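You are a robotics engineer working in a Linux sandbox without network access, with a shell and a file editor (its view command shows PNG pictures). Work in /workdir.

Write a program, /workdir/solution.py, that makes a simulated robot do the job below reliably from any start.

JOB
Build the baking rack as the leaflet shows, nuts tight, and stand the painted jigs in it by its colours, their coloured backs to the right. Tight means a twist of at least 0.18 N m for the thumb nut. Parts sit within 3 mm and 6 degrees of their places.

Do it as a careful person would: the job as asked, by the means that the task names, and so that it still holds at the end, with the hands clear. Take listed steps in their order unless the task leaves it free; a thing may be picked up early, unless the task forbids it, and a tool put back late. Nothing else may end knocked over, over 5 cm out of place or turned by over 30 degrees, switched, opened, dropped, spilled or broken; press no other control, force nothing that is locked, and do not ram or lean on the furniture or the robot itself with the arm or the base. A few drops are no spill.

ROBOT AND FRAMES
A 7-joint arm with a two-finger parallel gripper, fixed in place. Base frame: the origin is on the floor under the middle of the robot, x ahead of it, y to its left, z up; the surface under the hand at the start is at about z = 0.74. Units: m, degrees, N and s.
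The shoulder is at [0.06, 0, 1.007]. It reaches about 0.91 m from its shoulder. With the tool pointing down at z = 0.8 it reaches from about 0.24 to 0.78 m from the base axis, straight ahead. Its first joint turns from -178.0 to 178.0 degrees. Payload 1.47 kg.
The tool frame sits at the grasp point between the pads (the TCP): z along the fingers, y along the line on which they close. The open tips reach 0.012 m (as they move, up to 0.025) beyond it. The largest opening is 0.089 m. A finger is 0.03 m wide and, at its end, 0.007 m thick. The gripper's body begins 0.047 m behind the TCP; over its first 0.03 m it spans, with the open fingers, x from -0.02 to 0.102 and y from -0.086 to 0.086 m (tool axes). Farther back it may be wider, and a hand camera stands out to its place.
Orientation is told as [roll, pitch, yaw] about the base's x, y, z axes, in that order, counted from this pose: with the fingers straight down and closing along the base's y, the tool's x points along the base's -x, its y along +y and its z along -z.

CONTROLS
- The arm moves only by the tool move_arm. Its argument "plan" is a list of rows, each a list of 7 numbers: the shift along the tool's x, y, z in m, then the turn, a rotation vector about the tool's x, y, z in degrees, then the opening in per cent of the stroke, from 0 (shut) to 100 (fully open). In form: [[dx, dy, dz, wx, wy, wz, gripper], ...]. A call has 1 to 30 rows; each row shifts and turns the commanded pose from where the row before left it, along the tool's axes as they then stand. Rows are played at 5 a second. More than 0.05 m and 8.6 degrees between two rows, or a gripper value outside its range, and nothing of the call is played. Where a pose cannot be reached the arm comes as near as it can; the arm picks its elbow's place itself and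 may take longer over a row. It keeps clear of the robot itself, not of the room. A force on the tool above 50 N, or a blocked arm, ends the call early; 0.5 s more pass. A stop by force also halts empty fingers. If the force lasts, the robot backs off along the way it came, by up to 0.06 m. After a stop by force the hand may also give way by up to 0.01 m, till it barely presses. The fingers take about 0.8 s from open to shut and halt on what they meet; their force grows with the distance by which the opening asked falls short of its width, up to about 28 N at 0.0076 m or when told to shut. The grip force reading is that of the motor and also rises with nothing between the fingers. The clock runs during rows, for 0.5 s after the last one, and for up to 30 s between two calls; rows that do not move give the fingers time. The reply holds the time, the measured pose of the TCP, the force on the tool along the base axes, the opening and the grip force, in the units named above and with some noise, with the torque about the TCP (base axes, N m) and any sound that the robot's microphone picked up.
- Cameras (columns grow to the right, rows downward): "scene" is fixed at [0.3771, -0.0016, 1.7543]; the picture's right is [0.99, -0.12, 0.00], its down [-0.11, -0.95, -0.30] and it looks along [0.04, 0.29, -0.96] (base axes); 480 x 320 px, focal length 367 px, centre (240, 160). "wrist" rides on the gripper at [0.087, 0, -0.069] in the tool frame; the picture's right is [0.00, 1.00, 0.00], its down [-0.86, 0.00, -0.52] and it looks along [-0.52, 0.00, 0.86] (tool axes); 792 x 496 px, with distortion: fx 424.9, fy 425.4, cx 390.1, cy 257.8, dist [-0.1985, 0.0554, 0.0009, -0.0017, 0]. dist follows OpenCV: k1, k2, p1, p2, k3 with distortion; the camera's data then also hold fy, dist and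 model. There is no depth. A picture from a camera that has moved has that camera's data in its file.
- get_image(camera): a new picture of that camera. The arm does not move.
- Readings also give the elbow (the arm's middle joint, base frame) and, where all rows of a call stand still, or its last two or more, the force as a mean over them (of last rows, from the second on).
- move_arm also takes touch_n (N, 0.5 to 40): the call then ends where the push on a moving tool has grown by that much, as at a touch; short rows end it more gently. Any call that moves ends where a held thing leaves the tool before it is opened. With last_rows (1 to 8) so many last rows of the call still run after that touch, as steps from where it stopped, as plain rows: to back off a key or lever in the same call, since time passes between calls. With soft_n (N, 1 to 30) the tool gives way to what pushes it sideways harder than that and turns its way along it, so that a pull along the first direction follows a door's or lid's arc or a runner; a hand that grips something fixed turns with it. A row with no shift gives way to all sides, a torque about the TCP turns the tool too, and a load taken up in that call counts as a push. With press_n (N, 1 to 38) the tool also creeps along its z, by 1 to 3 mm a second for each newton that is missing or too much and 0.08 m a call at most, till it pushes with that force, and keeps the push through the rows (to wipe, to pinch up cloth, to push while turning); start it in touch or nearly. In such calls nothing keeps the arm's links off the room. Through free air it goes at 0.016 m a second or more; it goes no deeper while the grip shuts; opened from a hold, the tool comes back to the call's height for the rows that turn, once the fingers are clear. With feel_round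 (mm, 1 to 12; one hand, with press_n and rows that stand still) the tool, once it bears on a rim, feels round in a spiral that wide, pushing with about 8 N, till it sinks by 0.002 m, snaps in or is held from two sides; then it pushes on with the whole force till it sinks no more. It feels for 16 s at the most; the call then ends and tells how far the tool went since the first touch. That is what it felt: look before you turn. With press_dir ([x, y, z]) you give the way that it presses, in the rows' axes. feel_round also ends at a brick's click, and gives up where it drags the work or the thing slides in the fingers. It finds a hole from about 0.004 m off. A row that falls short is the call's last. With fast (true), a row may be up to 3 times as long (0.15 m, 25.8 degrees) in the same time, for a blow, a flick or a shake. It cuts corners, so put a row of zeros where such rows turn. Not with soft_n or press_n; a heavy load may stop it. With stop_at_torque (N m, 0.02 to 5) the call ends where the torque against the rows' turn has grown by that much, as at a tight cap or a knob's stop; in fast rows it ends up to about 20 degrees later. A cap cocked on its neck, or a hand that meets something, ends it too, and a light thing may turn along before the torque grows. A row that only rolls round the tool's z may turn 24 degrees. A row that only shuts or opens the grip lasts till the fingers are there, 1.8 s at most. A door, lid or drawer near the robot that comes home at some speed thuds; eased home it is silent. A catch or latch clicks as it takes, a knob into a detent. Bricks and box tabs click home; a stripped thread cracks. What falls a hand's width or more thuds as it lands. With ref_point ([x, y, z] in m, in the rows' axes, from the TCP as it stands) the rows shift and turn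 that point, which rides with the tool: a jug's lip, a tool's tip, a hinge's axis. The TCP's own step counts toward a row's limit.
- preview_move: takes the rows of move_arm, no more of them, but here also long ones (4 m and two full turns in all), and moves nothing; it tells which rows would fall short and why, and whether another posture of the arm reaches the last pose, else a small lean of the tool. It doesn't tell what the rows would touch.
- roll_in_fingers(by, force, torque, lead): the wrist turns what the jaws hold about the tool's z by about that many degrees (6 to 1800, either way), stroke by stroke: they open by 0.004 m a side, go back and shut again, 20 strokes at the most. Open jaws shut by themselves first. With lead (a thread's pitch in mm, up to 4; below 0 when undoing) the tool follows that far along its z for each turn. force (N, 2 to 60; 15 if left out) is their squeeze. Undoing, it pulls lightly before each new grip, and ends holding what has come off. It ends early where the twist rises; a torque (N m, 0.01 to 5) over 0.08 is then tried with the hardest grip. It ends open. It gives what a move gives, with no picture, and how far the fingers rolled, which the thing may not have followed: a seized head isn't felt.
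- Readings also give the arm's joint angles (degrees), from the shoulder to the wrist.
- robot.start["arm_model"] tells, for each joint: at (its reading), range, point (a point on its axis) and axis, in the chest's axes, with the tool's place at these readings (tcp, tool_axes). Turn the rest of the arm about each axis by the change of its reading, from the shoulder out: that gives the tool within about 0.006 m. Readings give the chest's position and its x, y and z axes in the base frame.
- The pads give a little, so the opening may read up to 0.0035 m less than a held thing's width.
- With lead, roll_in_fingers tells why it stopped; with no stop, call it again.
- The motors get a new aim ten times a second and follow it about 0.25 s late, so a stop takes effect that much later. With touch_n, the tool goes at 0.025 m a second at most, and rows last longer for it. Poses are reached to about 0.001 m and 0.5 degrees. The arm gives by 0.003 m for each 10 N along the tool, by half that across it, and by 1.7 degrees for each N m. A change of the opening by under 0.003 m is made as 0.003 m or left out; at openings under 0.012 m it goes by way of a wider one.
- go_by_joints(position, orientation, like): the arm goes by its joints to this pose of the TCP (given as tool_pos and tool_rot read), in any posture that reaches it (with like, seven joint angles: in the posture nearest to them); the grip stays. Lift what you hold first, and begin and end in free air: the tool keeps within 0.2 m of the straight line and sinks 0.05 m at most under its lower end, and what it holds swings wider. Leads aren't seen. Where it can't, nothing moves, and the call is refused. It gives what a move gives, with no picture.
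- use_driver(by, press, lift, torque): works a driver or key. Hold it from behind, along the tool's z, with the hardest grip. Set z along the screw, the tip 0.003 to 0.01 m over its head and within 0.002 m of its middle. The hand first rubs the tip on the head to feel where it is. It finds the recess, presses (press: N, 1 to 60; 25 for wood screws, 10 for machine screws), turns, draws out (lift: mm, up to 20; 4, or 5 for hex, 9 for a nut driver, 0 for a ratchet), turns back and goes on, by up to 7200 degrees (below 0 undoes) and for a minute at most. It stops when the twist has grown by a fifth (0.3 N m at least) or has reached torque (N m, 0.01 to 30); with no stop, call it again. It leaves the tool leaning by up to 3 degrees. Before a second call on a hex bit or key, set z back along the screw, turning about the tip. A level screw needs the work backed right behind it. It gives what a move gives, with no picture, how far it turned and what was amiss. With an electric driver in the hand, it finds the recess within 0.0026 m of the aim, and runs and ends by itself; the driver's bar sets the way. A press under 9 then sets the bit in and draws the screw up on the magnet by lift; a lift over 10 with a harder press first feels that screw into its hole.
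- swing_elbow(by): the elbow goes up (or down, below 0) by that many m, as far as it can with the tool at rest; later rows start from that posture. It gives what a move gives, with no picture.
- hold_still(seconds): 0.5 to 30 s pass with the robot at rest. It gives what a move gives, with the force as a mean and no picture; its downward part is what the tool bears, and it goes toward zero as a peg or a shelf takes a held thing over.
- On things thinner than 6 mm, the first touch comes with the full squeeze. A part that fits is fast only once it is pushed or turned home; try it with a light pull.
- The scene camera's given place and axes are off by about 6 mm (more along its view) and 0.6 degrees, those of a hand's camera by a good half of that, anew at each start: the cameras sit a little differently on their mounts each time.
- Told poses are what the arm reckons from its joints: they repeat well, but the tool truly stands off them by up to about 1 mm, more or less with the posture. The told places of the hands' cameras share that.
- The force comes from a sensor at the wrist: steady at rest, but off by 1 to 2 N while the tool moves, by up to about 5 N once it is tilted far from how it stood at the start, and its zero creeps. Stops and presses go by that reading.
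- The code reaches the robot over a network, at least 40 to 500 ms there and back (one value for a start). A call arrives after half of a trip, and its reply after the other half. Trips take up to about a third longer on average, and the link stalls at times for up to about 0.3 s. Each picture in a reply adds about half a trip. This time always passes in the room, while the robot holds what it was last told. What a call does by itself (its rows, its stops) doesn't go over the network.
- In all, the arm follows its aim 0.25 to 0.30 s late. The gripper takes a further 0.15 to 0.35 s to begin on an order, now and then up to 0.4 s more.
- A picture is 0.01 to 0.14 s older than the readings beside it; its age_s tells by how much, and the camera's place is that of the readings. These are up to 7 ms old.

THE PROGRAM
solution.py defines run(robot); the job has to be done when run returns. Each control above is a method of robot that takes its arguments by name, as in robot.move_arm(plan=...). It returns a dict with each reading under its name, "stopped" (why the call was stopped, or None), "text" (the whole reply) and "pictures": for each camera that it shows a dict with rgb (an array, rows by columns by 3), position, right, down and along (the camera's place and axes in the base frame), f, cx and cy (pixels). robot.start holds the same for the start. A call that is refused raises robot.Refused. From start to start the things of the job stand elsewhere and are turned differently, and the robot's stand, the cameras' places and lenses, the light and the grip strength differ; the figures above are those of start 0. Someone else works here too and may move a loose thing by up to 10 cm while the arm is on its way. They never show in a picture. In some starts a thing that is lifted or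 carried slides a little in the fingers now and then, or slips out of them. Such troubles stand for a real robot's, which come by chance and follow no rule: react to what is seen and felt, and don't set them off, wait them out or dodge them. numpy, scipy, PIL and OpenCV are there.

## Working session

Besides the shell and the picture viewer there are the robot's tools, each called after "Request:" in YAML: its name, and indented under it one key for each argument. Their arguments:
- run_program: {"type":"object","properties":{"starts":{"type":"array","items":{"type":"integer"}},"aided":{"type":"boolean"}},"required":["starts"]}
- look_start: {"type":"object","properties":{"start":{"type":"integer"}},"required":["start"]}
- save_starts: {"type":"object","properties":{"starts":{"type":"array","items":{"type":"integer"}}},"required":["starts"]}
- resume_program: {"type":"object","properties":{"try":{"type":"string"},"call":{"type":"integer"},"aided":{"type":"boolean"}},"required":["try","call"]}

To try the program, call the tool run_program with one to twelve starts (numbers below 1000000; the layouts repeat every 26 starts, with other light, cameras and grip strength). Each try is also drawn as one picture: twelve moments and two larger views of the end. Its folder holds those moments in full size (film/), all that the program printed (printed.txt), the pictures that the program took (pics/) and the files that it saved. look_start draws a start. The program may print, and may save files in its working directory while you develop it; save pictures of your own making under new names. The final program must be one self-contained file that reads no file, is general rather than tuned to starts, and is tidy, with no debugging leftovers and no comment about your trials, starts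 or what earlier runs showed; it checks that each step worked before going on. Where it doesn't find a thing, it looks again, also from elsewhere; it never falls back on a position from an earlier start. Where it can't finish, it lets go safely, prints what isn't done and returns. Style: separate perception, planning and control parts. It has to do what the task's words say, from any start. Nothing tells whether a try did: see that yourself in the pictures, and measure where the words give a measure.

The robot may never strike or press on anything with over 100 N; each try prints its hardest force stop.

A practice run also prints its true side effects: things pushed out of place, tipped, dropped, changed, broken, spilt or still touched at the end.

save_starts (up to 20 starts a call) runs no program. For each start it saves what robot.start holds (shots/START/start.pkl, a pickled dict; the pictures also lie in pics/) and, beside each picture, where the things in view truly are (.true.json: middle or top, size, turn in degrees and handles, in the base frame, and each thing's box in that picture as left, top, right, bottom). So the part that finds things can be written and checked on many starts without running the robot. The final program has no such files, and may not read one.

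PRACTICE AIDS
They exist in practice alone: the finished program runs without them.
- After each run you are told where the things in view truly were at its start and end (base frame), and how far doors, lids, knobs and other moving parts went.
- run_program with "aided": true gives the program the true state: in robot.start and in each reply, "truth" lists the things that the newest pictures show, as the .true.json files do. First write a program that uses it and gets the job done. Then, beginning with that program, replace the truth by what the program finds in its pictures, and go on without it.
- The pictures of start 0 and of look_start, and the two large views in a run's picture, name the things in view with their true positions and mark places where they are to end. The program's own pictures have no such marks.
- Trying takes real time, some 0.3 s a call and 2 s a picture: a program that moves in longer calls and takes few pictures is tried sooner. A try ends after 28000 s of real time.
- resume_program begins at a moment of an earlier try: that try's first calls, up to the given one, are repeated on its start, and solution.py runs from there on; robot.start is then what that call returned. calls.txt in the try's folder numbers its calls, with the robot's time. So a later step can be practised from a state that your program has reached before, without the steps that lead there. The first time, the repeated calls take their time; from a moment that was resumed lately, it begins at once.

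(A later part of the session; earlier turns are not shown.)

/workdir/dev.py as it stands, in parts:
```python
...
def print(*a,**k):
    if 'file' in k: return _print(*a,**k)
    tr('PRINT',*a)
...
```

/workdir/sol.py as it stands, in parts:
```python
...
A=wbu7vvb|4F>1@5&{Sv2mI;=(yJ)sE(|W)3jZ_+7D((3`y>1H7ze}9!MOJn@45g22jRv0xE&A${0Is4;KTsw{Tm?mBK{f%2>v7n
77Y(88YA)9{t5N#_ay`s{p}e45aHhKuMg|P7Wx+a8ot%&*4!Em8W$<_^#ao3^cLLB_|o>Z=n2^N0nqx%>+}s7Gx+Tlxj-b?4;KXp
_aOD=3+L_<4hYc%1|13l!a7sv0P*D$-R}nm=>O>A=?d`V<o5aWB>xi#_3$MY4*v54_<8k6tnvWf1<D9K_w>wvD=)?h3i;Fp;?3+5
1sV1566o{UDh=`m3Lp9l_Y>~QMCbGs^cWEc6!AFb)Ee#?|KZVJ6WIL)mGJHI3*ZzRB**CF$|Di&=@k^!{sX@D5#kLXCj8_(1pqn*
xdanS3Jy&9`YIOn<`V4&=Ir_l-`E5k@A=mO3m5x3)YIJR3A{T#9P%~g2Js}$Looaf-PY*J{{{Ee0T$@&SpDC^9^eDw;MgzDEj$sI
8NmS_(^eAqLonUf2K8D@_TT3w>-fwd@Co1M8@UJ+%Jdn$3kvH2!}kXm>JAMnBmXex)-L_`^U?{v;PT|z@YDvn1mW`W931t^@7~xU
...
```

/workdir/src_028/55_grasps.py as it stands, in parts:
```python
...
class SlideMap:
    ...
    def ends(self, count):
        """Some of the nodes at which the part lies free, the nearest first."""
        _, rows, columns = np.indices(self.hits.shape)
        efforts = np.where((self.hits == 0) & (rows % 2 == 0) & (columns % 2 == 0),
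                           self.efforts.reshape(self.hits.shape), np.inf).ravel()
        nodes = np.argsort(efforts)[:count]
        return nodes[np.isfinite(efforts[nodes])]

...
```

Request:
run_program:
  starts: [300,301,302,303,304,305,306,307,308,309,310,311]
  aided: false

```text
start 300: the program ran to its end; ended at 1934 s after 765 calls; force stops 0; side effects: none; picture: runs/028_start300/film.png
truly, at the start (base frame, m): baking stand middle [0.59, 0.216, 0.779], turned -45.0 degrees; slotted bar middle [0.488, 0.104, 0.754], turned -54.0 degrees; short spacer middle [0.791, -0.023, 0.752], turned -94.0 degrees; short spacer middle [0.599, 0.014, 0.752], turned -145.0 degrees; slotted bar middle [0.436, 0.064, 0.754], turned 138.0 degrees; long spacer middle [0.767, 0.146, 0.765], turned 118.0 degrees; long spacer middle [0.677, 0.25, 0.765], turned 19.0 degrees; blue bait fish jig middle [0.442, 0.344, 0.784], turned -45.0 degrees; bronze bait fish jig middle [0.346, 0.31, 0.784], turned -45.0 degrees; pink bait fish jig middle [0.534, 0.389, 0.745], turned 45.0 degrees; bronze bait fish jig middle [0.371, 0.374, 0.745], turned -34.0 degrees; blue bait fish jig middle [0.393, 0.232, 0.745], turned 145.0 degrees; bronze bait fish jig middle [0.474, 0.444, 0.745], turned -96.0 degrees; green bait fish jig middle [0.41, 0.312, 0.784], turned -45.0 degrees; pink bait fish jig middle [0.294, 0.305, 0.745], turned -56.0 degrees; green bait fish jig middle [0.393, 0.424, 0.745], turned 96.0 degrees
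truly, at the end (base frame, m): baking stand middle [0.59, 0.214, 0.779], turned -45.0 degrees; slotted bar middle [0.564, 0.189, 0.768], turned -45.0 degrees; slotted bar middle [0.616, 0.24, 0.794], turned 135.0 degrees; long spacer middle [0.691, 0.165, 0.773], turned 114.0 degrees; long spacer middle [0.541, 0.315, 0.773], turned 83.0 degrees; blue bait fish jig middle [0.442, 0.344, 0.785], turned -45.0 degrees; bronze bait fish jig middle [0.346, 0.31, 0.785], turned -45.0 degrees; pink bait fish jig middle [0.555, 0.075, 0.745], turned -150.0 degrees; bronze bait fish jig middle [0.371, 0.374, 0.745], turned -34.0 degrees; blue bait fish jig middle [0.359, 0.178, 0.745], turned 144.0 degrees; bronze bait fish jig middle [0.474, 0.444, 0.745], turned -96.0 degrees; green bait fish jig middle [0.41, 0.312, 0.785], turned -45.0 degrees; pink bait fish jig middle [0.294, 0.305, 0.745], turned -56.0 degrees; green bait fish jig middle [0.393, 0.424, 0.745], turned 96.0 degrees; bronze bait fish jig middle [0.377, 0.279, 0.785], turned -45.0 degrees; thumb nut middle [0.543, 0.157, 0.752], turned -129.0 degrees
stopped on the way (the held thing left the tool; the commanded pose is now the measured one)
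the nut slipped out of the fingers
no move was found for: front right nut
no move was found for: front right nut
no move was found for: front right nut
no move was found for: front right nut
no move was found for: front right nut
no move was found for: front right nut
no move was found for: front right nut
Not done: front right nut, rear jig 1 (blue), rear jig 2 (bronze), rear jig 3 (pink), rear jig 4 (bronze), rear jig 5 (blue), front jig 1 (bronze), front jig 2 (green), front jig 3 (pink), front jig 4 (green), front jig 5 (bronze)

start 301: the program ran to its end; ended at 3378 s after 1594 calls; force stops 0; side effects: none; picture: runs/028_start301/film.png
truly, at the start (base frame, m): baking stand middle [0.476, 0.329, 0.779], turned -44.0 degrees; slotted bar middle [0.309, 0.192, 0.754], turned -46.0 degrees; short spacer middle [0.394, 0.066, 0.752], turned -151.0 degrees; short spacer middle [0.516, -0.006, 0.752], turned 135.0 degrees; slotted bar middle [0.407, 0.233, 0.754], turned -51.0 degrees; long spacer middle [0.445, 0.013, 0.765], turned 59.0 degrees; long spacer middle [0.461, 0.083, 0.765], turned 102.0 degrees; blue bait fish jig middle [0.336, 0.45, 0.784], turned -45.0 degrees; bronze bait fish jig middle [0.209, 0.436, 0.745], turned -55.0 degrees; pink bait fish jig middle [0.377, 0.534, 0.745], turned 58.0 degrees; bronze bait fish jig middle [0.237, 0.449, 0.747], turned -33.0 degrees; blue bait fish jig middle [0.289, 0.324, 0.745], turned -31.0 degrees; bronze bait fish jig middle [0.338, 0.514, 0.784], turned -45.0 degrees; green bait fish jig middle [0.304, 0.418, 0.784], turned -45.0 degrees; pink bait fish jig middle [0.157, 0.305, 0.745], turned 95.0 degrees; green bait fish jig middle [0.273, 0.507, 0.745], turned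 -53.0 degrees
truly, at the end (base frame, m): baking stand middle [0.476, 0.329, 0.779], turned -44.0 degrees; slotted bar middle [0.5, 0.355, 0.794], turned -44.0 degrees; short spacer middle [0.374, 0.375, 0.76], turned -48.0 degrees; short spacer middle [0.528, 0.23, 0.76], turned -111.0 degrees; slotted bar middle [0.45, 0.303, 0.768], turned -44.0 degrees; long spacer middle [0.577, 0.281, 0.773], turned 179.0 degrees; long spacer middle [0.424, 0.427, 0.773], turned 173.0 degrees; blue bait fish jig middle [0.442, 0.41, 0.822], turned -45.0 degrees; bronze bait fish jig middle [0.393, 0.358, 0.796], turned -43.0 degrees; bronze bait fish jig middle [0.497, 0.259, 0.796], turned -44.0 degrees; blue bait fish jig middle [0.546, 0.311, 0.822], turned -44.0 degrees; bronze bait fish jig middle [0.519, 0.334, 0.822], turned -44.0 degrees; green bait fish jig middle [0.418, 0.333, 0.796], turned -44.0 degrees; pink bait fish jig middle [0.494, 0.361, 0.822], turned -45.0 degrees; green bait fish jig middle [0.471, 0.284, 0.796], turned -45.0 degrees; bronze bait fish jig middle [0.468, 0.385, 0.822], turned -45.0 degrees
the pink jig slipped out of the fingers
the bronze jig would not go into its place
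no move was found for: front jig 3 (pink)
no move was found for: front jig 3 (pink)
no move was found for: front jig 3 (pink)
no move was found for: front jig 3 (pink)
no move was found for: front jig 3 (pink)
no move was found for: front jig 3 (pink)
no move was found for: front jig 3 (pink)
no move was found for: front jig 3 (pink)
no move was found for: front jig 3 (pink)
no move was found for: front jig 3 (pink)
no move was found for: front jig 3 (pink)
no move was found for: front jig 3 (pink)
no move was found for: front jig 3 (pink)
Not done: front jig 3 (pink)

start 302: the program ran to its end; ended at 3102 s after 1059 calls; force stops 0; side effects: none; picture: runs/028_start302/film.png
truly, at the start (base frame, m): baking stand middle [0.607, 0.293, 0.779], turned -46.0 degrees; slotted bar middle [0.444, 0.143, 0.754], turned -59.0 degrees; short spacer middle [0.582, 0.021, 0.752], turned -40.0 degrees; short spacer middle [0.836, 0.137, 0.752], turned -74.0 degrees; slotted bar middle [0.53, 0.196, 0.754], turned -30.0 degrees; long spacer middle [0.787, 0.05, 0.765], turned 62.0 degrees; long spacer middle [0.668, -0.002, 0.777], turned -132.0 degrees; blue bait fish jig middle [0.464, 0.415, 0.775], turned -122.0 degrees; bronze bait fish jig middle [0.346, 0.381, 0.784], turned -45.0 degrees; pink bait fish jig middle [0.512, 0.426, 0.745], turned 144.0 degrees; bronze bait fish jig middle [0.379, 0.413, 0.784], turned -45.0 degrees; blue bait fish jig middle [0.253, 0.264, 0.743], turned 168.0 degrees; bronze bait fish jig middle [0.392, 0.501, 0.745], turned 104.0 degrees; green bait fish jig middle [0.41, 0.382, 0.785], turned -45.0 degrees; pink bait fish jig middle [0.284, 0.361, 0.745], turned -4.0 degrees; green bait fish jig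 middle [0.411, 0.446, 0.784], turned -45.0 degrees
truly, at the end (base frame, m): baking stand middle [0.606, 0.293, 0.779], turned -46.0 degrees; slotted bar middle [0.631, 0.318, 0.794], turned -46.0 degrees; slotted bar middle [0.58, 0.267, 0.768], turned -46.0 degrees; long spacer middle [0.706, 0.242, 0.773], turned 66.0 degrees; long spacer middle [0.557, 0.393, 0.773], turned -157.0 degrees; blue bait fish jig middle [0.574, 0.374, 0.822], turned -46.0 degrees; bronze bait fish jig middle [0.601, 0.35, 0.822], turned -45.0 degrees; pink bait fish jig middle [0.625, 0.323, 0.822], turned -43.0 degrees; bronze bait fish jig middle [0.65, 0.297, 0.822], turned -46.0 degrees; blue bait fish jig middle [0.675, 0.272, 0.822], turned -49.0 degrees; bronze bait fish jig middle [0.525, 0.325, 0.796], turned -45.0 degrees; green bait fish jig middle [0.6, 0.248, 0.796], turned -44.0 degrees; pink bait fish jig middle [0.574, 0.272, 0.796], turned -49.0 degrees; green bait fish jig middle [0.549, 0.298, 0.796], turned -49.0 degrees; bronze bait fish jig middle [0.625, 0.221, 0.796], turned -49.0 degrees; thumb nut middle [0.506, 0.343, 0.789], turned -89.0 degrees
the bronze jig slipped out of the fingers
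the green jig would not go into its place
the bronze jig would not go into its place
the fingers met something beside the pink jig
The rack is built and all jigs stand in it.

start 303: the program ran to its end; ended at 2152 s after 753 calls; force stops 0; side effects: none; picture: runs/028_start303/film.png
truly, at the start (base frame, m): baking stand middle [0.521, 0.308, 0.779], turned -43.0 degrees; slotted bar middle [0.421, 0.113, 0.754], turned -54.0 degrees; short spacer middle [0.343, 0.258, 0.752], turned -163.0 degrees; short spacer middle [0.749, 0.229, 0.764], turned -14.0 degrees; slotted bar middle [0.47, 0.231, 0.754], turned -45.0 degrees; long spacer middle [0.66, 0.344, 0.765], turned 26.0 degrees; long spacer middle [0.779, 0.143, 0.765], turned -21.0 degrees; blue bait fish jig middle [0.438, 0.458, 0.745], turned -29.0 degrees; bronze bait fish jig middle [0.24, 0.364, 0.745], turned -130.0 degrees; pink bait fish jig middle [0.425, 0.532, 0.784], turned -38.0 degrees; bronze bait fish jig middle [0.333, 0.486, 0.784], turned -38.0 degrees; blue bait fish jig middle [0.273, 0.276, 0.745], turned 81.0 degrees; bronze bait fish jig middle [0.39, 0.559, 0.784], turned -38.0 degrees; green bait fish jig middle [0.368, 0.459, 0.784], turned -38.0 degrees; pink bait fish jig middle [0.195, 0.328, 0.745], turned -143.0 degrees; green bait fish jig middle [0.362, 0.523, 0.784], turned -38.0 degrees
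truly, at the end (base frame, m): baking stand middle [0.52, 0.308, 0.779], turned -43.0 degrees; slotted bar middle [0.545, 0.335, 0.794], turned -43.0 degrees; slotted bar middle [0.495, 0.28, 0.768], turned -43.0 degrees; long spacer middle [0.468, 0.406, 0.773], turned 96.0 degrees; long spacer middle [0.622, 0.261, 0.773], turned 13.0 degrees; blue bait fish jig middle [0.487, 0.39, 0.822], turned -44.0 degrees; bronze bait fish jig middle [0.437, 0.334, 0.796], turned -43.0 degrees; pink bait fish jig middle [0.538, 0.339, 0.822], turned -44.0 degrees; bronze bait fish jig middle [0.512, 0.363, 0.822], turned -44.0 degrees; blue bait fish jig middle [0.593, 0.292, 0.822], turned -43.0 degrees; bronze bait fish jig middle [0.542, 0.236, 0.796], turned -44.0 degrees; green bait fish jig middle [0.516, 0.261, 0.796], turned -44.0 degrees; pink bait fish jig middle [0.49, 0.286, 0.796], turned -44.0 degrees; green bait fish jig middle [0.463, 0.309, 0.796], turned -44.0 degrees; bronze bait fish jig middle [0.565, 0.314, 0.822], turned -44.0 degrees; thumb nut middle [0.468, 0.406, 0.815], turned -163.0 degrees
The rack is built and all jigs stand in it.

start 304: the program ran to its end; ended at 2871 s after 1131 calls; force stops 0; side effects: none; picture: runs/028_start304/film.png
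truly, at the start (base frame, m): baking stand middle [0.52, -0.115, 0.779], turned -90.0 degrees; slotted bar middle [0.369, -0.129, 0.754], turned -87.0 degrees; short spacer middle [0.284, -0.101, 0.752], turned 122.0 degrees; short spacer middle [0.276, -0.314, 0.752], turned 126.0 degrees; slotted bar middle [0.38, 0.174, 0.754], turned -173.0 degrees; long spacer middle [0.327, -0.273, 0.765], turned 79.0 degrees; long spacer middle [0.42, -0.259, 0.765], turned 64.0 degrees; blue bait fish jig middle [0.472, 0.038, 0.745], turned 78.0 degrees; bronze bait fish jig middle [0.414, 0.125, 0.784], turned -90.0 degrees; pink bait fish jig middle [0.615, -0.006, 0.745], turned -9.0 degrees; bronze bait fish jig middle [0.46, 0.125, 0.784], turned -90.0 degrees; blue bait fish jig middle [0.377, 0.023, 0.745], turned -108.0 degrees; bronze bait fish jig middle [0.618, 0.143, 0.745], turned 100.0 degrees; green bait fish jig middle [0.46, 0.081, 0.784], turned -90.0 degrees; pink bait fish jig middle [0.289, 0.105, 0.745], turned 105.0 degrees; green bait fish jig middle [0.506, 0.125, 0.784], turned -90.0 degrees
truly, at the end (base frame, m): baking stand middle [0.519, -0.114, 0.779], turned -90.0 degrees; slotted bar middle [0.484, -0.114, 0.768], turned -90.0 degrees; short spacer middle [0.483, -0.009, 0.76], turned 111.0 degrees; short spacer middle [0.483, -0.22, 0.76], turned 112.0 degrees; slotted bar middle [0.556, -0.114, 0.794], turned 90.0 degrees; long spacer middle [0.555, -0.22, 0.773], turned -165.0 degrees; long spacer middle [0.555, -0.008, 0.773], turned 150.0 degrees; blue bait fish jig middle [0.555, -0.178, 0.822], turned -94.0 degrees; bronze bait fish jig middle [0.557, -0.143, 0.822], turned -90.0 degrees; pink bait fish jig middle [0.556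, -0.107, 0.822], turned -90.0 degrees; bronze bait fish jig middle [0.484, -0.034, 0.796], turned -90.0 degrees; blue bait fish jig middle [0.556, -0.034, 0.822], turned -91.0 degrees; bronze bait fish jig middle [0.483, -0.178, 0.796], turned -90.0 degrees; green bait fish jig middle [0.485, -0.142, 0.796], turned -90.0 degrees; pink bait fish jig middle [0.483, -0.106, 0.796], turned -90.0 degrees; green bait fish jig middle [0.483, -0.07, 0.796], turned -91.0 degrees
the blue jig would not go into its place
the pink jig would not go into its place
stopped on the way (the held thing left the tool; the commanded pose is now the measured one)
The rack is built and all jigs stand in it.

start 305: the program ran to its end; ended at 3181 s after 1255 calls; force stops 0; side effects: none; picture: runs/028_start305/film.png
truly, at the start (base frame, m): baking stand middle [0.619, 0.372, 0.779], turned -42.0 degrees; slotted bar middle [0.424, 0.194, 0.754], turned 146.0 degrees; short spacer middle [0.815, 0.177, 0.752], turned -48.0 degrees; short spacer middle [0.699, 0.226, 0.764], turned 103.0 degrees; slotted bar middle [0.49, 0.247, 0.754], turned -42.0 degrees; long spacer middle [0.772, 0.302, 0.747], turned -47.0 degrees; long spacer middle [0.563, 0.095, 0.747], turned 136.0 degrees; blue bait fish jig middle [0.442, 0.486, 0.785], turned -45.0 degrees; bronze bait fish jig middle [0.347, 0.453, 0.784], turned -45.0 degrees; pink bait fish jig middle [0.518, 0.544, 0.745], turned -172.0 degrees; bronze bait fish jig middle [0.337, 0.515, 0.745], turned 158.0 degrees; blue bait fish jig middle [0.383, 0.364, 0.745], turned 134.0 degrees; bronze bait fish jig middle [0.489, 0.622, 0.745], turned 130.0 degrees; green bait fish jig middle [0.472, 0.427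, 0.745], turned 18.0 degrees; pink bait fish jig middle [0.208, 0.365, 0.743], turned -51.0 degrees; green bait fish jig middle [0.411, 0.517, 0.785], turned -45.0 degrees
truly, at the end (base frame, m): baking stand middle [0.581, 0.38, 0.779], turned -52.0 degrees; slotted bar middle [0.609, 0.401, 0.794], turned 128.0 degrees; short spacer middle [0.618, 0.274, 0.76], turned 1.0 degrees; short spacer middle [0.487, 0.442, 0.76], turned 109.0 degrees; slotted bar middle [0.552, 0.357, 0.768], turned -52.0 degrees; long spacer middle [0.544, 0.485, 0.773], turned 135.0 degrees; long spacer middle [0.674, 0.319, 0.773], turned -28.0 degrees; blue bait fish jig middle [0.56, 0.464, 0.822], turned -49.0 degrees; bronze bait fish jig middle [0.627, 0.379, 0.822], turned -53.0 degrees; pink bait fish jig middle [0.548, 0.363, 0.796], turned -51.0 degrees; bronze bait fish jig middle [0.592, 0.306, 0.796], turned -55.0 degrees; blue bait fish jig middle [0.649, 0.351, 0.822], turned -51.0 degrees; bronze bait fish jig middle [0.505, 0.421, 0.796], turned -52.0 degrees; green bait fish jig middle [0.569, 0.334, 0.796], turned -55.0 degrees; pink bait fish jig middle [0.604, 0.407, 0.822], turned -55.0 degrees; green bait fish jig middle [0.526, 0.392, 0.796], turned -52.0 degrees
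the long spacer slipped out of the fingers
the blue jig slipped out of the fingers
the bronze jig would not go into its place
the pink jig would not go into its place
the green jig slipped out of the fingers
The rack is built and all jigs stand in it.

start 306: the program ran to its end; ended at 2473 s after 960 calls; force stops 0; side effects: none; picture: runs/028_start306/film.png
truly, at the start (base frame, m): baking stand middle [0.618, 0.325, 0.779], turned -41.0 degrees; slotted bar middle [0.448, 0.218, 0.754], turned -44.0 degrees; short spacer middle [0.614, 0.008, 0.752], turned -30.0 degrees; short spacer middle [0.849, 0.123, 0.752], turned 140.0 degrees; slotted bar middle [0.537, 0.262, 0.754], turned -48.0 degrees; long spacer middle [0.696, 0.385, 0.765], turned 66.0 degrees; long spacer middle [0.845, 0.213, 0.765], turned 121.0 degrees; blue bait fish jig middle [0.478, 0.45, 0.784], turned -45.0 degrees; bronze bait fish jig middle [0.381, 0.416, 0.784], turned -45.0 degrees; pink bait fish jig middle [0.528, 0.528, 0.745], turned -108.0 degrees; bronze bait fish jig middle [0.407, 0.462, 0.775], turned 58.0 degrees; blue bait fish jig middle [0.38, 0.353, 0.784], turned -45.0 degrees; bronze bait fish jig middle [0.559, 0.633, 0.745], turned 133.0 degrees; green bait fish jig middle [0.445, 0.418, 0.784], turned -45.0 degrees; pink bait fish jig middle [0.29, 0.4, 0.745], turned -78.0 degrees; green bait fish jig middle [0.396, 0.503, 0.745], turned 143.0 degrees
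truly, at the end (base frame, m): baking stand middle [0.595, 0.312, 0.779], turned -41.0 degrees; slotted bar middle [0.618, 0.339, 0.794], turned -41.0 degrees; slotted bar middle [0.571, 0.286, 0.768], turned -42.0 degrees; long spacer middle [0.54, 0.409, 0.773], turned 90.0 degrees; long spacer middle [0.699, 0.27, 0.773], turned 100.0 degrees; blue bait fish jig middle [0.666, 0.296, 0.822], turned -42.0 degrees; bronze bait fish jig middle [0.586, 0.368, 0.822], turned -42.0 degrees; pink bait fish jig middle [0.565, 0.29, 0.796], turned -42.0 degrees; bronze bait fish jig middle [0.619, 0.242, 0.796], turned -43.0 degrees; blue bait fish jig middle [0.558, 0.392, 0.822], turned -42.0 degrees; bronze bait fish jig middle [0.51, 0.337, 0.796], turned -42.0 degrees; green bait fish jig middle [0.594, 0.268, 0.796], turned -41.0 degrees; pink bait fish jig middle [0.612, 0.344, 0.822], turned -40.0 degrees; green bait fish jig middle [0.538, 0.314, 0.796], turned -42.0 degrees; bronze bait fish jig middle [0.64, 0.321, 0.822], turned -42.0 degrees; thumb nut middle [0.699, 0.269, 0.815], turned 140.0 degrees
the nut slipped out of the fingers
the nut slipped out of the fingers
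the bronze jig slipped out of the fingers
The rack is built and all jigs stand in it.

start 307: the program ran to its end; ended at 2207 s after 870 calls; force stops 0; side effects: none; picture: runs/028_start307/film.png
truly, at the start (base frame, m): baking stand middle [0.484, 0.322, 0.779], turned -45.0 degrees; slotted bar middle [0.354, 0.191, 0.754], turned -45.0 degrees; short spacer middle [0.622, 0.023, 0.752], turned 112.0 degrees; short spacer middle [0.636, 0.257, 0.752], turned 80.0 degrees; slotted bar middle [0.272, 0.191, 0.754], turned 132.0 degrees; long spacer middle [0.535, 0.398, 0.765], turned -20.0 degrees; long spacer middle [0.71, 0.211, 0.765], turned -158.0 degrees; blue bait fish jig middle [0.336, 0.45, 0.784], turned -45.0 degrees; bronze bait fish jig middle [0.223, 0.472, 0.745], turned 73.0 degrees; pink bait fish jig middle [0.396, 0.501, 0.745], turned -150.0 degrees; bronze bait fish jig middle [0.272, 0.449, 0.784], turned -45.0 degrees; blue bait fish jig middle [0.178, 0.308, 0.745], turned 13.0 degrees; bronze bait fish jig middle [0.358, 0.588, 0.745], turned -139.0 degrees; green bait fish jig middle [0.304, 0.418, 0.784], turned -45.0 degrees; pink bait fish jig middle [0.176, 0.4, 0.745], turned -179.0 degrees; green bait fish jig middle [0.27, 0.516, 0.745], turned 165.0 degrees
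truly, at the end (base frame, m): baking stand middle [0.484, 0.322, 0.779], turned -45.0 degrees; slotted bar middle [0.458, 0.296, 0.768], turned -45.0 degrees; slotted bar middle [0.509, 0.347, 0.794], turned 135.0 degrees; long spacer middle [0.434, 0.422, 0.773], turned 52.0 degrees; long spacer middle [0.584, 0.272, 0.773], turned -67.0 degrees; blue bait fish jig middle [0.453, 0.404, 0.822], turned -46.0 degrees; bronze bait fish jig middle [0.504, 0.251, 0.796], turned -45.0 degrees; pink bait fish jig middle [0.453, 0.301, 0.796], turned -49.0 degrees; bronze bait fish jig middle [0.529, 0.327, 0.822], turned -46.0 degrees; blue bait fish jig middle [0.554, 0.302, 0.822], turned -45.0 degrees; bronze bait fish jig middle [0.402, 0.353, 0.796], turned -47.0 degrees; green bait fish jig middle [0.427, 0.327, 0.796], turned -46.0 degrees; pink bait fish jig middle [0.502, 0.351, 0.822], turned -46.0 degrees; green bait fish jig middle [0.479, 0.277, 0.796], turned -45.0 degrees; bronze bait fish jig middle [0.478, 0.378, 0.822], turned -46.0 degrees; thumb nut middle [0.383, 0.371, 0.789], turned 127.0 degrees
the pink jig would not go into its place
The rack is built and all jigs stand in it.

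start 308: the program ran to its end; ended at 2614 s after 1053 calls; force stops 0; side effects: none; picture: runs/028_start308/film.png
truly, at the start (base frame, m): baking stand middle [0.276, 0.52, 0.779], turned -3.0 degrees; slotted bar middle [0.31, 0.279, 0.754], turned -10.0 degrees; short spacer middle [0.605, 0.547, 0.752], turned 171.0 degrees; short spacer middle [0.48, 0.544, 0.764], turned -137.0 degrees; slotted bar middle [0.251, 0.418, 0.754], turned -2.0 degrees; long spacer middle [0.519, 0.439, 0.777], turned 55.0 degrees; long spacer middle [0.338, 0.339, 0.765], turned -175.0 degrees; blue bait fish jig middle [0.125, 0.506, 0.745], turned -9.0 degrees; bronze bait fish jig middle [0.004, 0.441, 0.775], turned 108.0 degrees; pink bait fish jig middle [0.068, 0.559, 0.775], turned 69.0 degrees; bronze bait fish jig middle [-0.009, 0.446, 0.745], turned -157.0 degrees; blue bait fish jig middle [0.132, 0.341, 0.745], turned -20.0 degrees; bronze bait fish jig middle [0.025, 0.629, 0.745], turned -95.0 degrees; green bait fish jig middle [0.069, 0.46, 0.784], turned 0.0 degrees; pink bait fish jig middle [0.011, 0.309, 0.745], turned 159.0 degrees; green bait fish jig middle [0.011, 0.532, 0.775], turned 50.0 degrees
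truly, at the end (base frame, m): baking stand middle [0.276, 0.52, 0.779], turned -3.0 degrees; slotted bar middle [0.278, 0.556, 0.794], turned -4.0 degrees; slotted bar middle [0.274, 0.484, 0.768], turned -3.0 degrees; long spacer middle [0.384, 0.55, 0.773], turned 153.0 degrees; long spacer middle [0.173, 0.562, 0.773], turned -78.0 degrees; blue bait fish jig middle [0.199, 0.561, 0.822], turned -4.0 degrees; bronze bait fish jig middle [0.338, 0.479, 0.796], turned -4.0 degrees; pink bait fish jig middle [0.266, 0.483, 0.796], turned -2.0 degrees; bronze bait fish jig middle [0.194, 0.488, 0.796], turned -3.0 degrees; blue bait fish jig middle [0.343, 0.552, 0.822], turned -3.0 degrees; bronze bait fish jig middle [0.235, 0.559, 0.822], turned -4.0 degrees; green bait fish jig middle [0.302, 0.481, 0.796], turned -4.0 degrees; pink bait fish jig middle [0.271, 0.556, 0.822], turned -4.0 degrees; green bait fish jig middle [0.23, 0.487, 0.796], turned -4.0 degrees; bronze bait fish jig middle [0.307, 0.556, 0.822], turned -3.0 degrees; thumb nut middle [0.173, 0.562, 0.815], turned 54.0 degrees
the blue jig would not go into its place
The rack is built and all jigs stand in it.

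start 309: the program ran to its end; ended at 2924 s after 1098 calls; force stops 0; side effects: none; picture: runs/028_start309/film.png
truly, at the start (base frame, m): baking stand middle [0.59, 0.357, 0.779], turned -45.0 degrees; slotted bar middle [0.447, 0.244, 0.754], turned -42.0 degrees; short spacer middle [0.622, 0.197, 0.752], turned 165.0 degrees; short spacer middle [0.722, 0.199, 0.764], turned -162.0 degrees; slotted bar middle [0.505, 0.266, 0.754], turned -45.0 degrees; long spacer middle [0.68, 0.248, 0.751], turned -131.0 degrees; long spacer middle [0.746, 0.269, 0.777], turned 4.0 degrees; blue bait fish jig middle [0.442, 0.486, 0.784], turned -45.0 degrees; bronze bait fish jig middle [0.308, 0.488, 0.745], turned 171.0 degrees; pink bait fish jig middle [0.548, 0.53, 0.745], turned -136.0 degrees; bronze bait fish jig middle [0.353, 0.536, 0.745], turned 160.0 degrees; blue bait fish jig middle [0.345, 0.388, 0.784], turned -45.0 degrees; bronze bait fish jig middle [0.43, 0.637, 0.743], turned 105.0 degrees; green bait fish jig middle [0.41, 0.453, 0.784], turned -45.0 degrees; pink bait fish jig middle [0.309, 0.369, 0.745], turned 55.0 degrees; green bait fish jig middle [0.411, 0.517, 0.784], turned -45.0 degrees
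truly, at the end (base frame, m): baking stand middle [0.581, 0.354, 0.779], turned -45.0 degrees; slotted bar middle [0.606, 0.379, 0.794], turned -45.0 degrees; short spacer middle [0.482, 0.404, 0.76], turned 157.0 degrees; short spacer middle [0.631, 0.254, 0.76], turned 160.0 degrees; slotted bar middle [0.555, 0.329, 0.768], turned -45.0 degrees; long spacer middle [0.682, 0.304, 0.773], turned -79.0 degrees; long spacer middle [0.533, 0.455, 0.773], turned 2.0 degrees; blue bait fish jig middle [0.652, 0.334, 0.822], turned -45.0 degrees; bronze bait fish jig middle [0.576, 0.411, 0.822], turned -47.0 degrees; pink bait fish jig middle [0.602, 0.386, 0.822], turned -45.0 degrees; bronze bait fish jig middle [0.6, 0.283, 0.796], turned -47.0 degrees; blue bait fish jig middle [0.55, 0.436, 0.822], turned -45.0 degrees; bronze bait fish jig middle [0.499, 0.386, 0.796], turned -44.0 degrees; green bait fish jig middle [0.575, 0.308, 0.796], turned -46.0 degrees; pink bait fish jig middle [0.55, 0.335, 0.796], turned -44.0 degrees; green bait fish jig middle [0.523, 0.359, 0.796], turned -46.0 degrees
The rack is built and all jigs stand in it.

start 310: the program ran to its end; ended at 3154 s after 1312 calls; force stops 1, the hardest at 50 N; side effects: none; picture: runs/028_start310/film.png
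truly, at the start (base frame, m): baking stand middle [0.597, 0.42, 0.779], turned -45.0 degrees; slotted bar middle [0.443, 0.269, 0.754], turned -37.0 degrees; short spacer middle [0.45, 0.443, 0.752], turned -10.0 degrees; short spacer middle [0.537, 0.146, 0.752], turned -2.0 degrees; slotted bar middle [0.496, 0.329, 0.754], turned -46.0 degrees; long spacer middle [0.6, 0.54, 0.765], turned 16.0 degrees; long spacer middle [0.712, 0.134, 0.765], turned -49.0 degrees; blue bait fish jig middle [0.442, 0.556, 0.784], turned -45.0 degrees; bronze bait fish jig middle [0.346, 0.522, 0.784], turned -45.0 degrees; pink bait fish jig middle [0.503, 0.612, 0.745], turned -137.0 degrees; bronze bait fish jig middle [0.379, 0.555, 0.784], turned -45.0 degrees; blue bait fish jig middle [0.331, 0.418, 0.745], turned 51.0 degrees; bronze bait fish jig middle [0.449, 0.706, 0.745], turned 30.0 degrees; green bait fish jig middle [0.41, 0.524, 0.784], turned -45.0 degrees; pink bait fish jig middle [0.261, 0.455, 0.745], turned -134.0 degrees; green bait fish jig middle [0.382, 0.645, 0.745], turned 80.0 degrees
truly, at the end (base frame, m): baking stand middle [0.572, 0.395, 0.779], turned -51.0 degrees; slotted bar middle [0.544, 0.373, 0.768], turned -51.0 degrees; short spacer middle [0.477, 0.455, 0.76], turned -76.0 degrees; short spacer middle [0.612, 0.291, 0.76], turned 88.0 degrees; slotted bar middle [0.599, 0.419, 0.794], turned 129.0 degrees; long spacer middle [0.533, 0.5, 0.773], turned 17.0 degrees; long spacer middle [0.667, 0.337, 0.773], turned 17.0 degrees; blue bait fish jig middle [0.549, 0.48, 0.822], turned -51.0 degrees; bronze bait fish jig middle [0.494, 0.434, 0.796], turned -51.0 degrees; pink bait fish jig middle [0.539, 0.378, 0.796], turned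 -53.0 degrees; bronze bait fish jig middle [0.617, 0.397, 0.822], turned -51.0 degrees; blue bait fish jig middle [0.64, 0.369, 0.822], turned -49.0 degrees; bronze bait fish jig middle [0.585, 0.323, 0.796], turned -51.0 degrees; green bait fish jig middle [0.517, 0.407, 0.796], turned -52.0 degrees; pink bait fish jig middle [0.595, 0.425, 0.822], turned -50.0 degrees; green bait fish jig middle [0.562, 0.351, 0.796], turned -54.0 degrees
the bar is caught on something
the nut slipped out of the fingers
the nut would not go into its place
the green jig slipped out of the fingers
the fingers did not come to bear on the pink jig
the pink jig would not go into its place
The rack is built and all jigs stand in it.

start 311: the program ran to its end; ended at 2138 s after 820 calls; force stops 0; side effects: none; picture: runs/028_start311/film.png
truly, at the start (base frame, m): baking stand middle [0.538, 0.37, 0.779], turned -53.0 degrees; slotted bar middle [0.391, 0.229, 0.754], turned -46.0 degrees; short spacer middle [0.402, 0.16, 0.752], turned 156.0 degrees; short spacer middle [0.484, 0.267, 0.752], turned 18.0 degrees; slotted bar middle [0.442, 0.253, 0.754], turned -44.0 degrees; long spacer middle [0.554, 0.063, 0.765], turned -109.0 degrees; long spacer middle [0.578, 0.035, 0.765], turned -59.0 degrees; blue bait fish jig middle [0.371, 0.486, 0.784], turned -45.0 degrees; bronze bait fish jig middle [0.195, 0.463, 0.745], turned -162.0 degrees; pink bait fish jig middle [0.404, 0.518, 0.784], turned -45.0 degrees; bronze bait fish jig middle [0.308, 0.484, 0.784], turned -45.0 degrees; blue bait fish jig middle [0.243, 0.277, 0.745], turned 75.0 degrees; bronze bait fish jig middle [0.333, 0.565, 0.745], turned -34.0 degrees; green bait fish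 jig middle [0.339, 0.453, 0.784], turned -45.0 degrees; pink bait fish jig middle [0.18, 0.357, 0.745], turned -106.0 degrees; green bait fish jig middle [0.34, 0.517, 0.784], turned -45.0 degrees
truly, at the end (base frame, m): baking stand middle [0.537, 0.369, 0.779], turned -53.0 degrees; slotted bar middle [0.566, 0.391, 0.794], turned 127.0 degrees; short spacer middle [0.444, 0.433, 0.76], turned -120.0 degrees; slotted bar middle [0.508, 0.348, 0.768], turned 127.0 degrees; long spacer middle [0.502, 0.476, 0.773], turned -60.0 degrees; long spacer middle [0.629, 0.307, 0.773], turned -106.0 degrees; blue bait fish jig middle [0.518, 0.455, 0.822], turned -54.0 degrees; bronze bait fish jig middle [0.547, 0.296, 0.796], turned -54.0 degrees; pink bait fish jig middle [0.56, 0.396, 0.822], turned -54.0 degrees; bronze bait fish jig middle [0.582, 0.368, 0.822], turned -54.0 degrees; blue bait fish jig middle [0.604, 0.339, 0.822], turned -54.0 degrees; bronze bait fish jig middle [0.46, 0.412, 0.796], turned -53.0 degrees; green bait fish jig middle [0.481, 0.382, 0.796], turned -54.0 degrees; pink bait fish jig middle [0.503, 0.354, 0.796], turned -55.0 degrees; green bait fish jig middle [0.524, 0.325, 0.796], turned -54.0 degrees; bronze bait fish jig middle [0.54, 0.426, 0.822], turned -55.0 degrees
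The rack is built and all jigs stand in it.
```

```bash
cd /workdir; ls runs/028_start302; cat fin.py | head -40; tail -5 runs/028_start302/calls.txt | cut -c1-250; grep -h -i "roll_in" runs/028_start302/calls.txt | cut -c1-300 | head; head -c 600 runs/028_start302/moves.txt
```

```text
calls.txt
film
film.png
pics
printed.txt
solution.py
import pickle,sys,glob,numpy as np
from sol import *
for d in sorted(glob.glob('runs/%s_*'%sys.argv[1])):
    L=pickle.load(open(d+'/log.pkl','rb'));S=[T for n,T,*_ in L[-1].get('after',L[-1]['before']) if n=='stand'][0]
    seen={}
    for e in L[-4:]:
        for u in e['truth'] or []:
            if 'jig' in u['name'] or 'nut' in u['name']:
                p=apply(inverse(S),np.array(u['centre']))*1e3
                if abs(p[0])<120 and abs(p[1])<50 and p[2]>35: seen[(round(p[1]/36),round((p[0]+8*('jig' in u['name']))/36))]=(u['name'][:2],p,(u['yaw']-heading(S[:3,0])+180)%360-180,u['tilt'])
    print(d[-3:],' '.join(f"{n}({p[0]-36*k[1]:.0f},{p[1]-36*k[0]:.0f},{p[2]-26*(k[0]>0):.0f}|{y if n!='th' else 0:.0f},{t})" for k,(n,p,y,t) in sorted(seen.items(),key=lambda kv:(-kv[0][0],kv[0][1]))))
1051 3089.9 s get_image
1052 3093.4 s go_by_joints
1053 3094.0 s get_image
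1054 3100.9 s go_by_joints
1055 3101.4 s get_image
280 751.4 s roll_in_fingers
281 811.8 s roll_in_fingers
282 847.3 s roll_in_fingers
310 967.1 s roll_in_fingers
311 1029.4 s roll_in_fingers
312 1065.7 s roll_in_fingers
338 1182.7 s roll_in_fingers
339 1245.5 s roll_in_fingers
340 1271.4 s roll_in_fingers
368 1395.2 s roll_in_fingershead: cannot open 'runs/028_start302/moves.txt' for reading: No such file or directory
```

View /workdir/runs/028_start300/film.png

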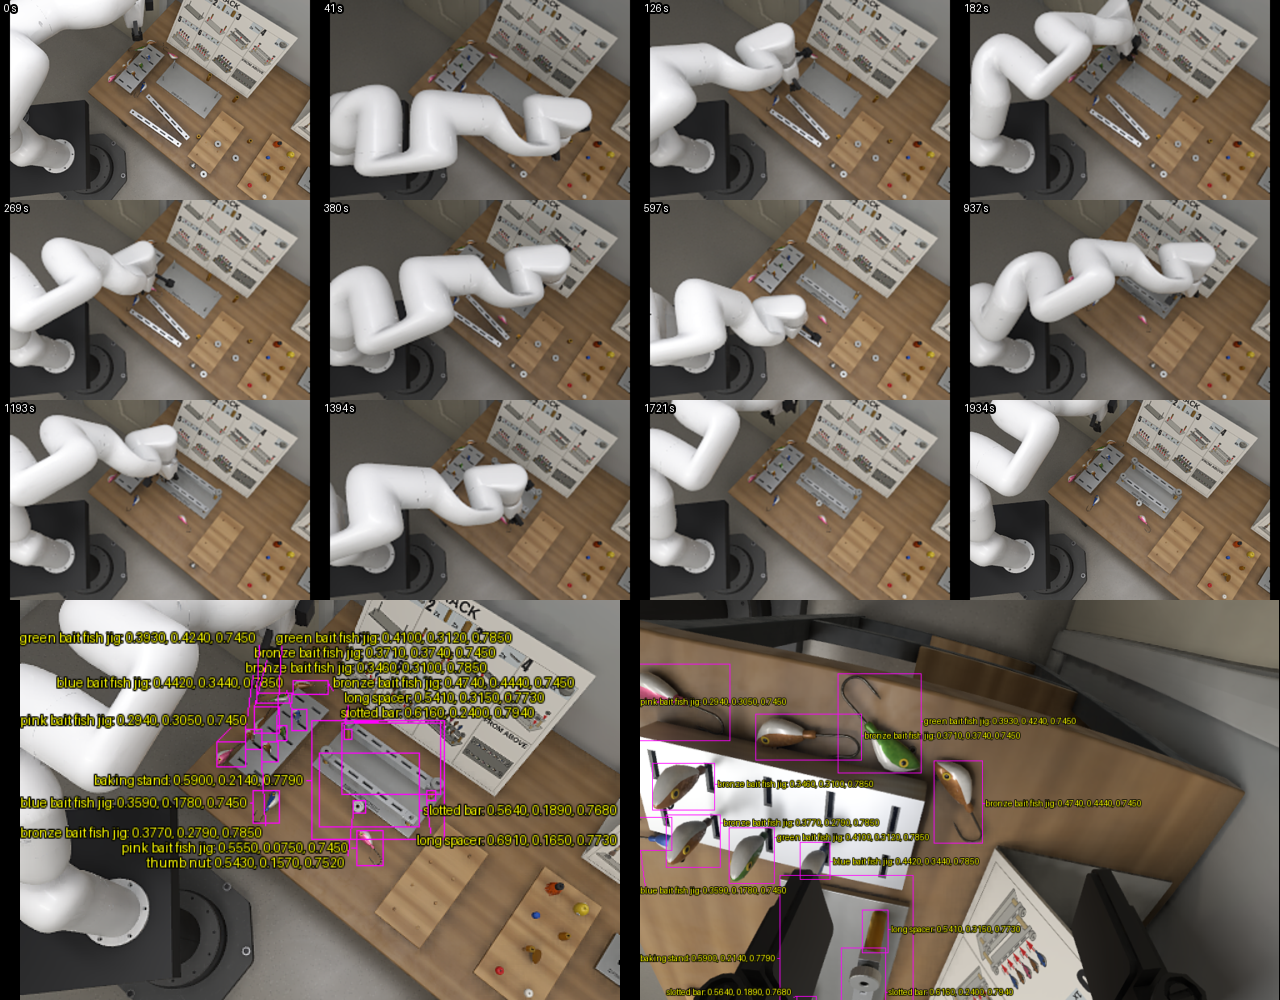

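```bash
cd /workdir; cat > meas.py <<'E'
"""end truth (pasted) -> offsets in mm/deg from the places in the stand's frame"""
import numpy as np,sys
for line in open(sys.argv[1]):
    n,rest=line.split(':');it=[x.split() for x in rest.split(';')];st=np.array(it[0][1:],float)
    J=[(k[0],np.array(k[1:],float)) for k in it[1:]]
    best=None
    for dy in np.arange(-.5,.51,.1):   # the stand's turn is told to a whole degree
        a=np.radians(st[3]+dy);Rm=np.array([[np.cos(a),np.sin(a)],[-np.sin(a),np.cos(a)]]);out={}
        for c,v in J:
            x,y=Rm@(v[:2]-st[:2]);row=1 if y>0 else -1;k=round((x+8)/36);out[(-row,k)]=(c,x+8-36*k,y-36*row,v[2]-(822 if row>0 else 796),(v[3]-st[3]+180)%360-180)
        e=sum(o[2]**2 for o in out.values())
        if best is None or e<best[0]: best=e,out
    o=[best[1][k] for k in sorted(best[1])];A=np.array([x[1:] for x in o])
    print(n,' '.join(x[0] for x in o),'OK' if [x[0] for x in o]=='bl br pi br bl br gr pi gr br'.split() else 'WRONG','| max off mm %.1f'%np.linalg.norm(A[:,:3],axis=1).max(),'max turn',np.abs(A[:,3]).max())
E
cat > e28.txt <<'E'
302:st 606 293 779 -46;bl 574 374 822 -46;br 601 350 822 -45;pi 625 323 822 -43;br 650 297 822 -46;bl 675 272 822 -49;br 525 325 796 -45;gr 600 248 796 -44;pi 574 272 796 -49;gr 549 298 796 -49;br 625 221 796 -49
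303:st 520 308 779 -43;bl 487 390 822 -44;br 437 334 796 -43;pi 538 339 822 -44;br 512 363 822 -44;bl 593 292 822 -43;br 542 236 796 -44;gr 516 261 796 -44;pi 490 286 796 -44;gr 463 309 796 -44;br 565 314 822 -44
304:st 519 -114 779 -90;bl 555 -178 822 -94;br 557 -143 822 -90;pi 556 -107 822 -90;br 484 -34 796 -90;bl 556 -34 822 -91;br 483 -178 796 -90;gr 485 -142 796 -90;pi 483 -106 796 -90;gr 483 -70 796 -91
305:st 581 380 779 -52;bl 560 464 822 -49;br 627 379 822 -53;pi 548 363 796 -51;br 592 306 796 -55;bl 649 351 822 -51;br 505 421 796 -52;gr 569 334 796 -55;pi 604 407 822 -55;gr 526 392 796 -52
306:st 595 312 779 -41;bl 666 296 822 -42;br 586 368 822 -42;pi 565 290 796 -42;br 619 242 796 -43;bl 558 392 822 -42;br 510 337 796 -42;gr 594 268 796 -41;pi 612 344 822 -40;gr 538 314 796 -42;br 640 321 822 -42
307:st 484 322 779 -45;bl 453 404 822 -46;br 504 251 796 -45;pi 453 301 796 -49;br 529 327 822 -46;bl 554 302 822 -45;br 402 353 796 -47;gr 427 327 796 -46;pi 502 351 822 -46;gr 479 277 796 -45;br 478 378 822 -46
308:st 276 520 779 -3;bl 199 561 822 -4;br 338 479 796 -4;pi 266 483 796 -2;br 194 488 796 -3;bl 343 552 822 -3;br 235 559 822 -4;gr 302 481 796 -4;pi 271 556 822 -4;gr 230 487 796 -4;br 307 556 822 -3
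309:st 581 354 779 -45;bl 652 334 822 -45;br 576 411 822 -47;pi 602 386 822 -45;br 600 283 796 -47;bl 550 436 822 -45;br 499 386 796 -44;gr 575 308 796 -46;pi 550 335 796 -44;gr 523 359 796 -46
310:st 572 395 779 -51;bl 549 480 822 -51;br 494 434 796 -51;pi 539 378 796 -53;br 617 397 822 -51;bl 640 369 822 -49;br 585 323 796 -51;gr 517 407 796 -52;pi 595 425 822 -50;gr 562 351 796 -54
311:st 537 369 779 -53;bl 518 455 822 -54;br 547 296 796 -54;pi 560 396 822 -54;br 582 368 822 -54;bl 604 339 822 -54;br 460 412 796 -53;gr 481 382 796 -54;pi 503 354 796 -55;gr 524 325 796 -54;br 540 426 822 -55
E
python meas.py e28.txt
python - <<'E'
from PIL import Image,ImageDraw
import glob
W=Image.new('RGB',(4*440,3*276))
for k,s in enumerate(range(302,312)):
    f=sorted(glob.glob(f'/workdir/runs/028_start{s}/pics/*wrist.png'),key=lambda f:int(f.split('/')[-1].split('_')[0]))
    import json,numpy as np
    im=Image.open(f[-2]).resize((440,276));ImageDraw.Draw(im).text((4,4),str(s),fill='red');W.paste(im,(440*(k%4),276*(k//4)))
W.save('/workdir/ends.png')
E
ls runs/028_start300/pics | tail -3; cat runs/028_start300/pics/$(ls runs/028_start300/pics | grep json | tail -1)
```

```text
302 bl br pi br bl br gr pi gr br OK | max off mm 2.2 max turn 3.0
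303 bl br pi br bl br gr pi gr br OK | max off mm 2.4 max turn 1.0
304 bl pi br bl br gr pi gr br WRONG | max off mm 2.3 max turn 4.0
305 bl pi br bl br gr pi gr br WRONG | max off mm 1.9 max turn 3.0
306 bl br pi br bl br gr pi gr br OK | max off mm 2.2 max turn 2.0
307 bl br pi br bl br gr pi gr br OK | max off mm 2.8 max turn 4.0
308 bl br pi br bl br gr pi gr br OK | max off mm 2.0 max turn 1.0
309 bl br pi bl br gr pi gr br WRONG | max off mm 1.7 max turn 2.0
310 bl pi br bl br gr pi gr br WRONG | max off mm 1.1 max turn 3.0
311 bl br pi br bl br gr pi gr br OK | max off mm 1.4 max turn 2.0
822_wrist.png
824_wrist.json
824_wrist.png
{"position": [0.3578, 0.5043, 0.9705], "right": [0.4991, 0.8665, 0.0022], "down": [0.7422, -0.4288, 0.515], "along": [0.4471, -0.2555, -0.8572], "f": 424.9, "cx": 390.1, "cy": 257.8, "fy": 425.4, "dist": [-0.1985, 0.0554, 0.0009, -0.0017, 0], "model": "radial", "age_s": 0.087}
```

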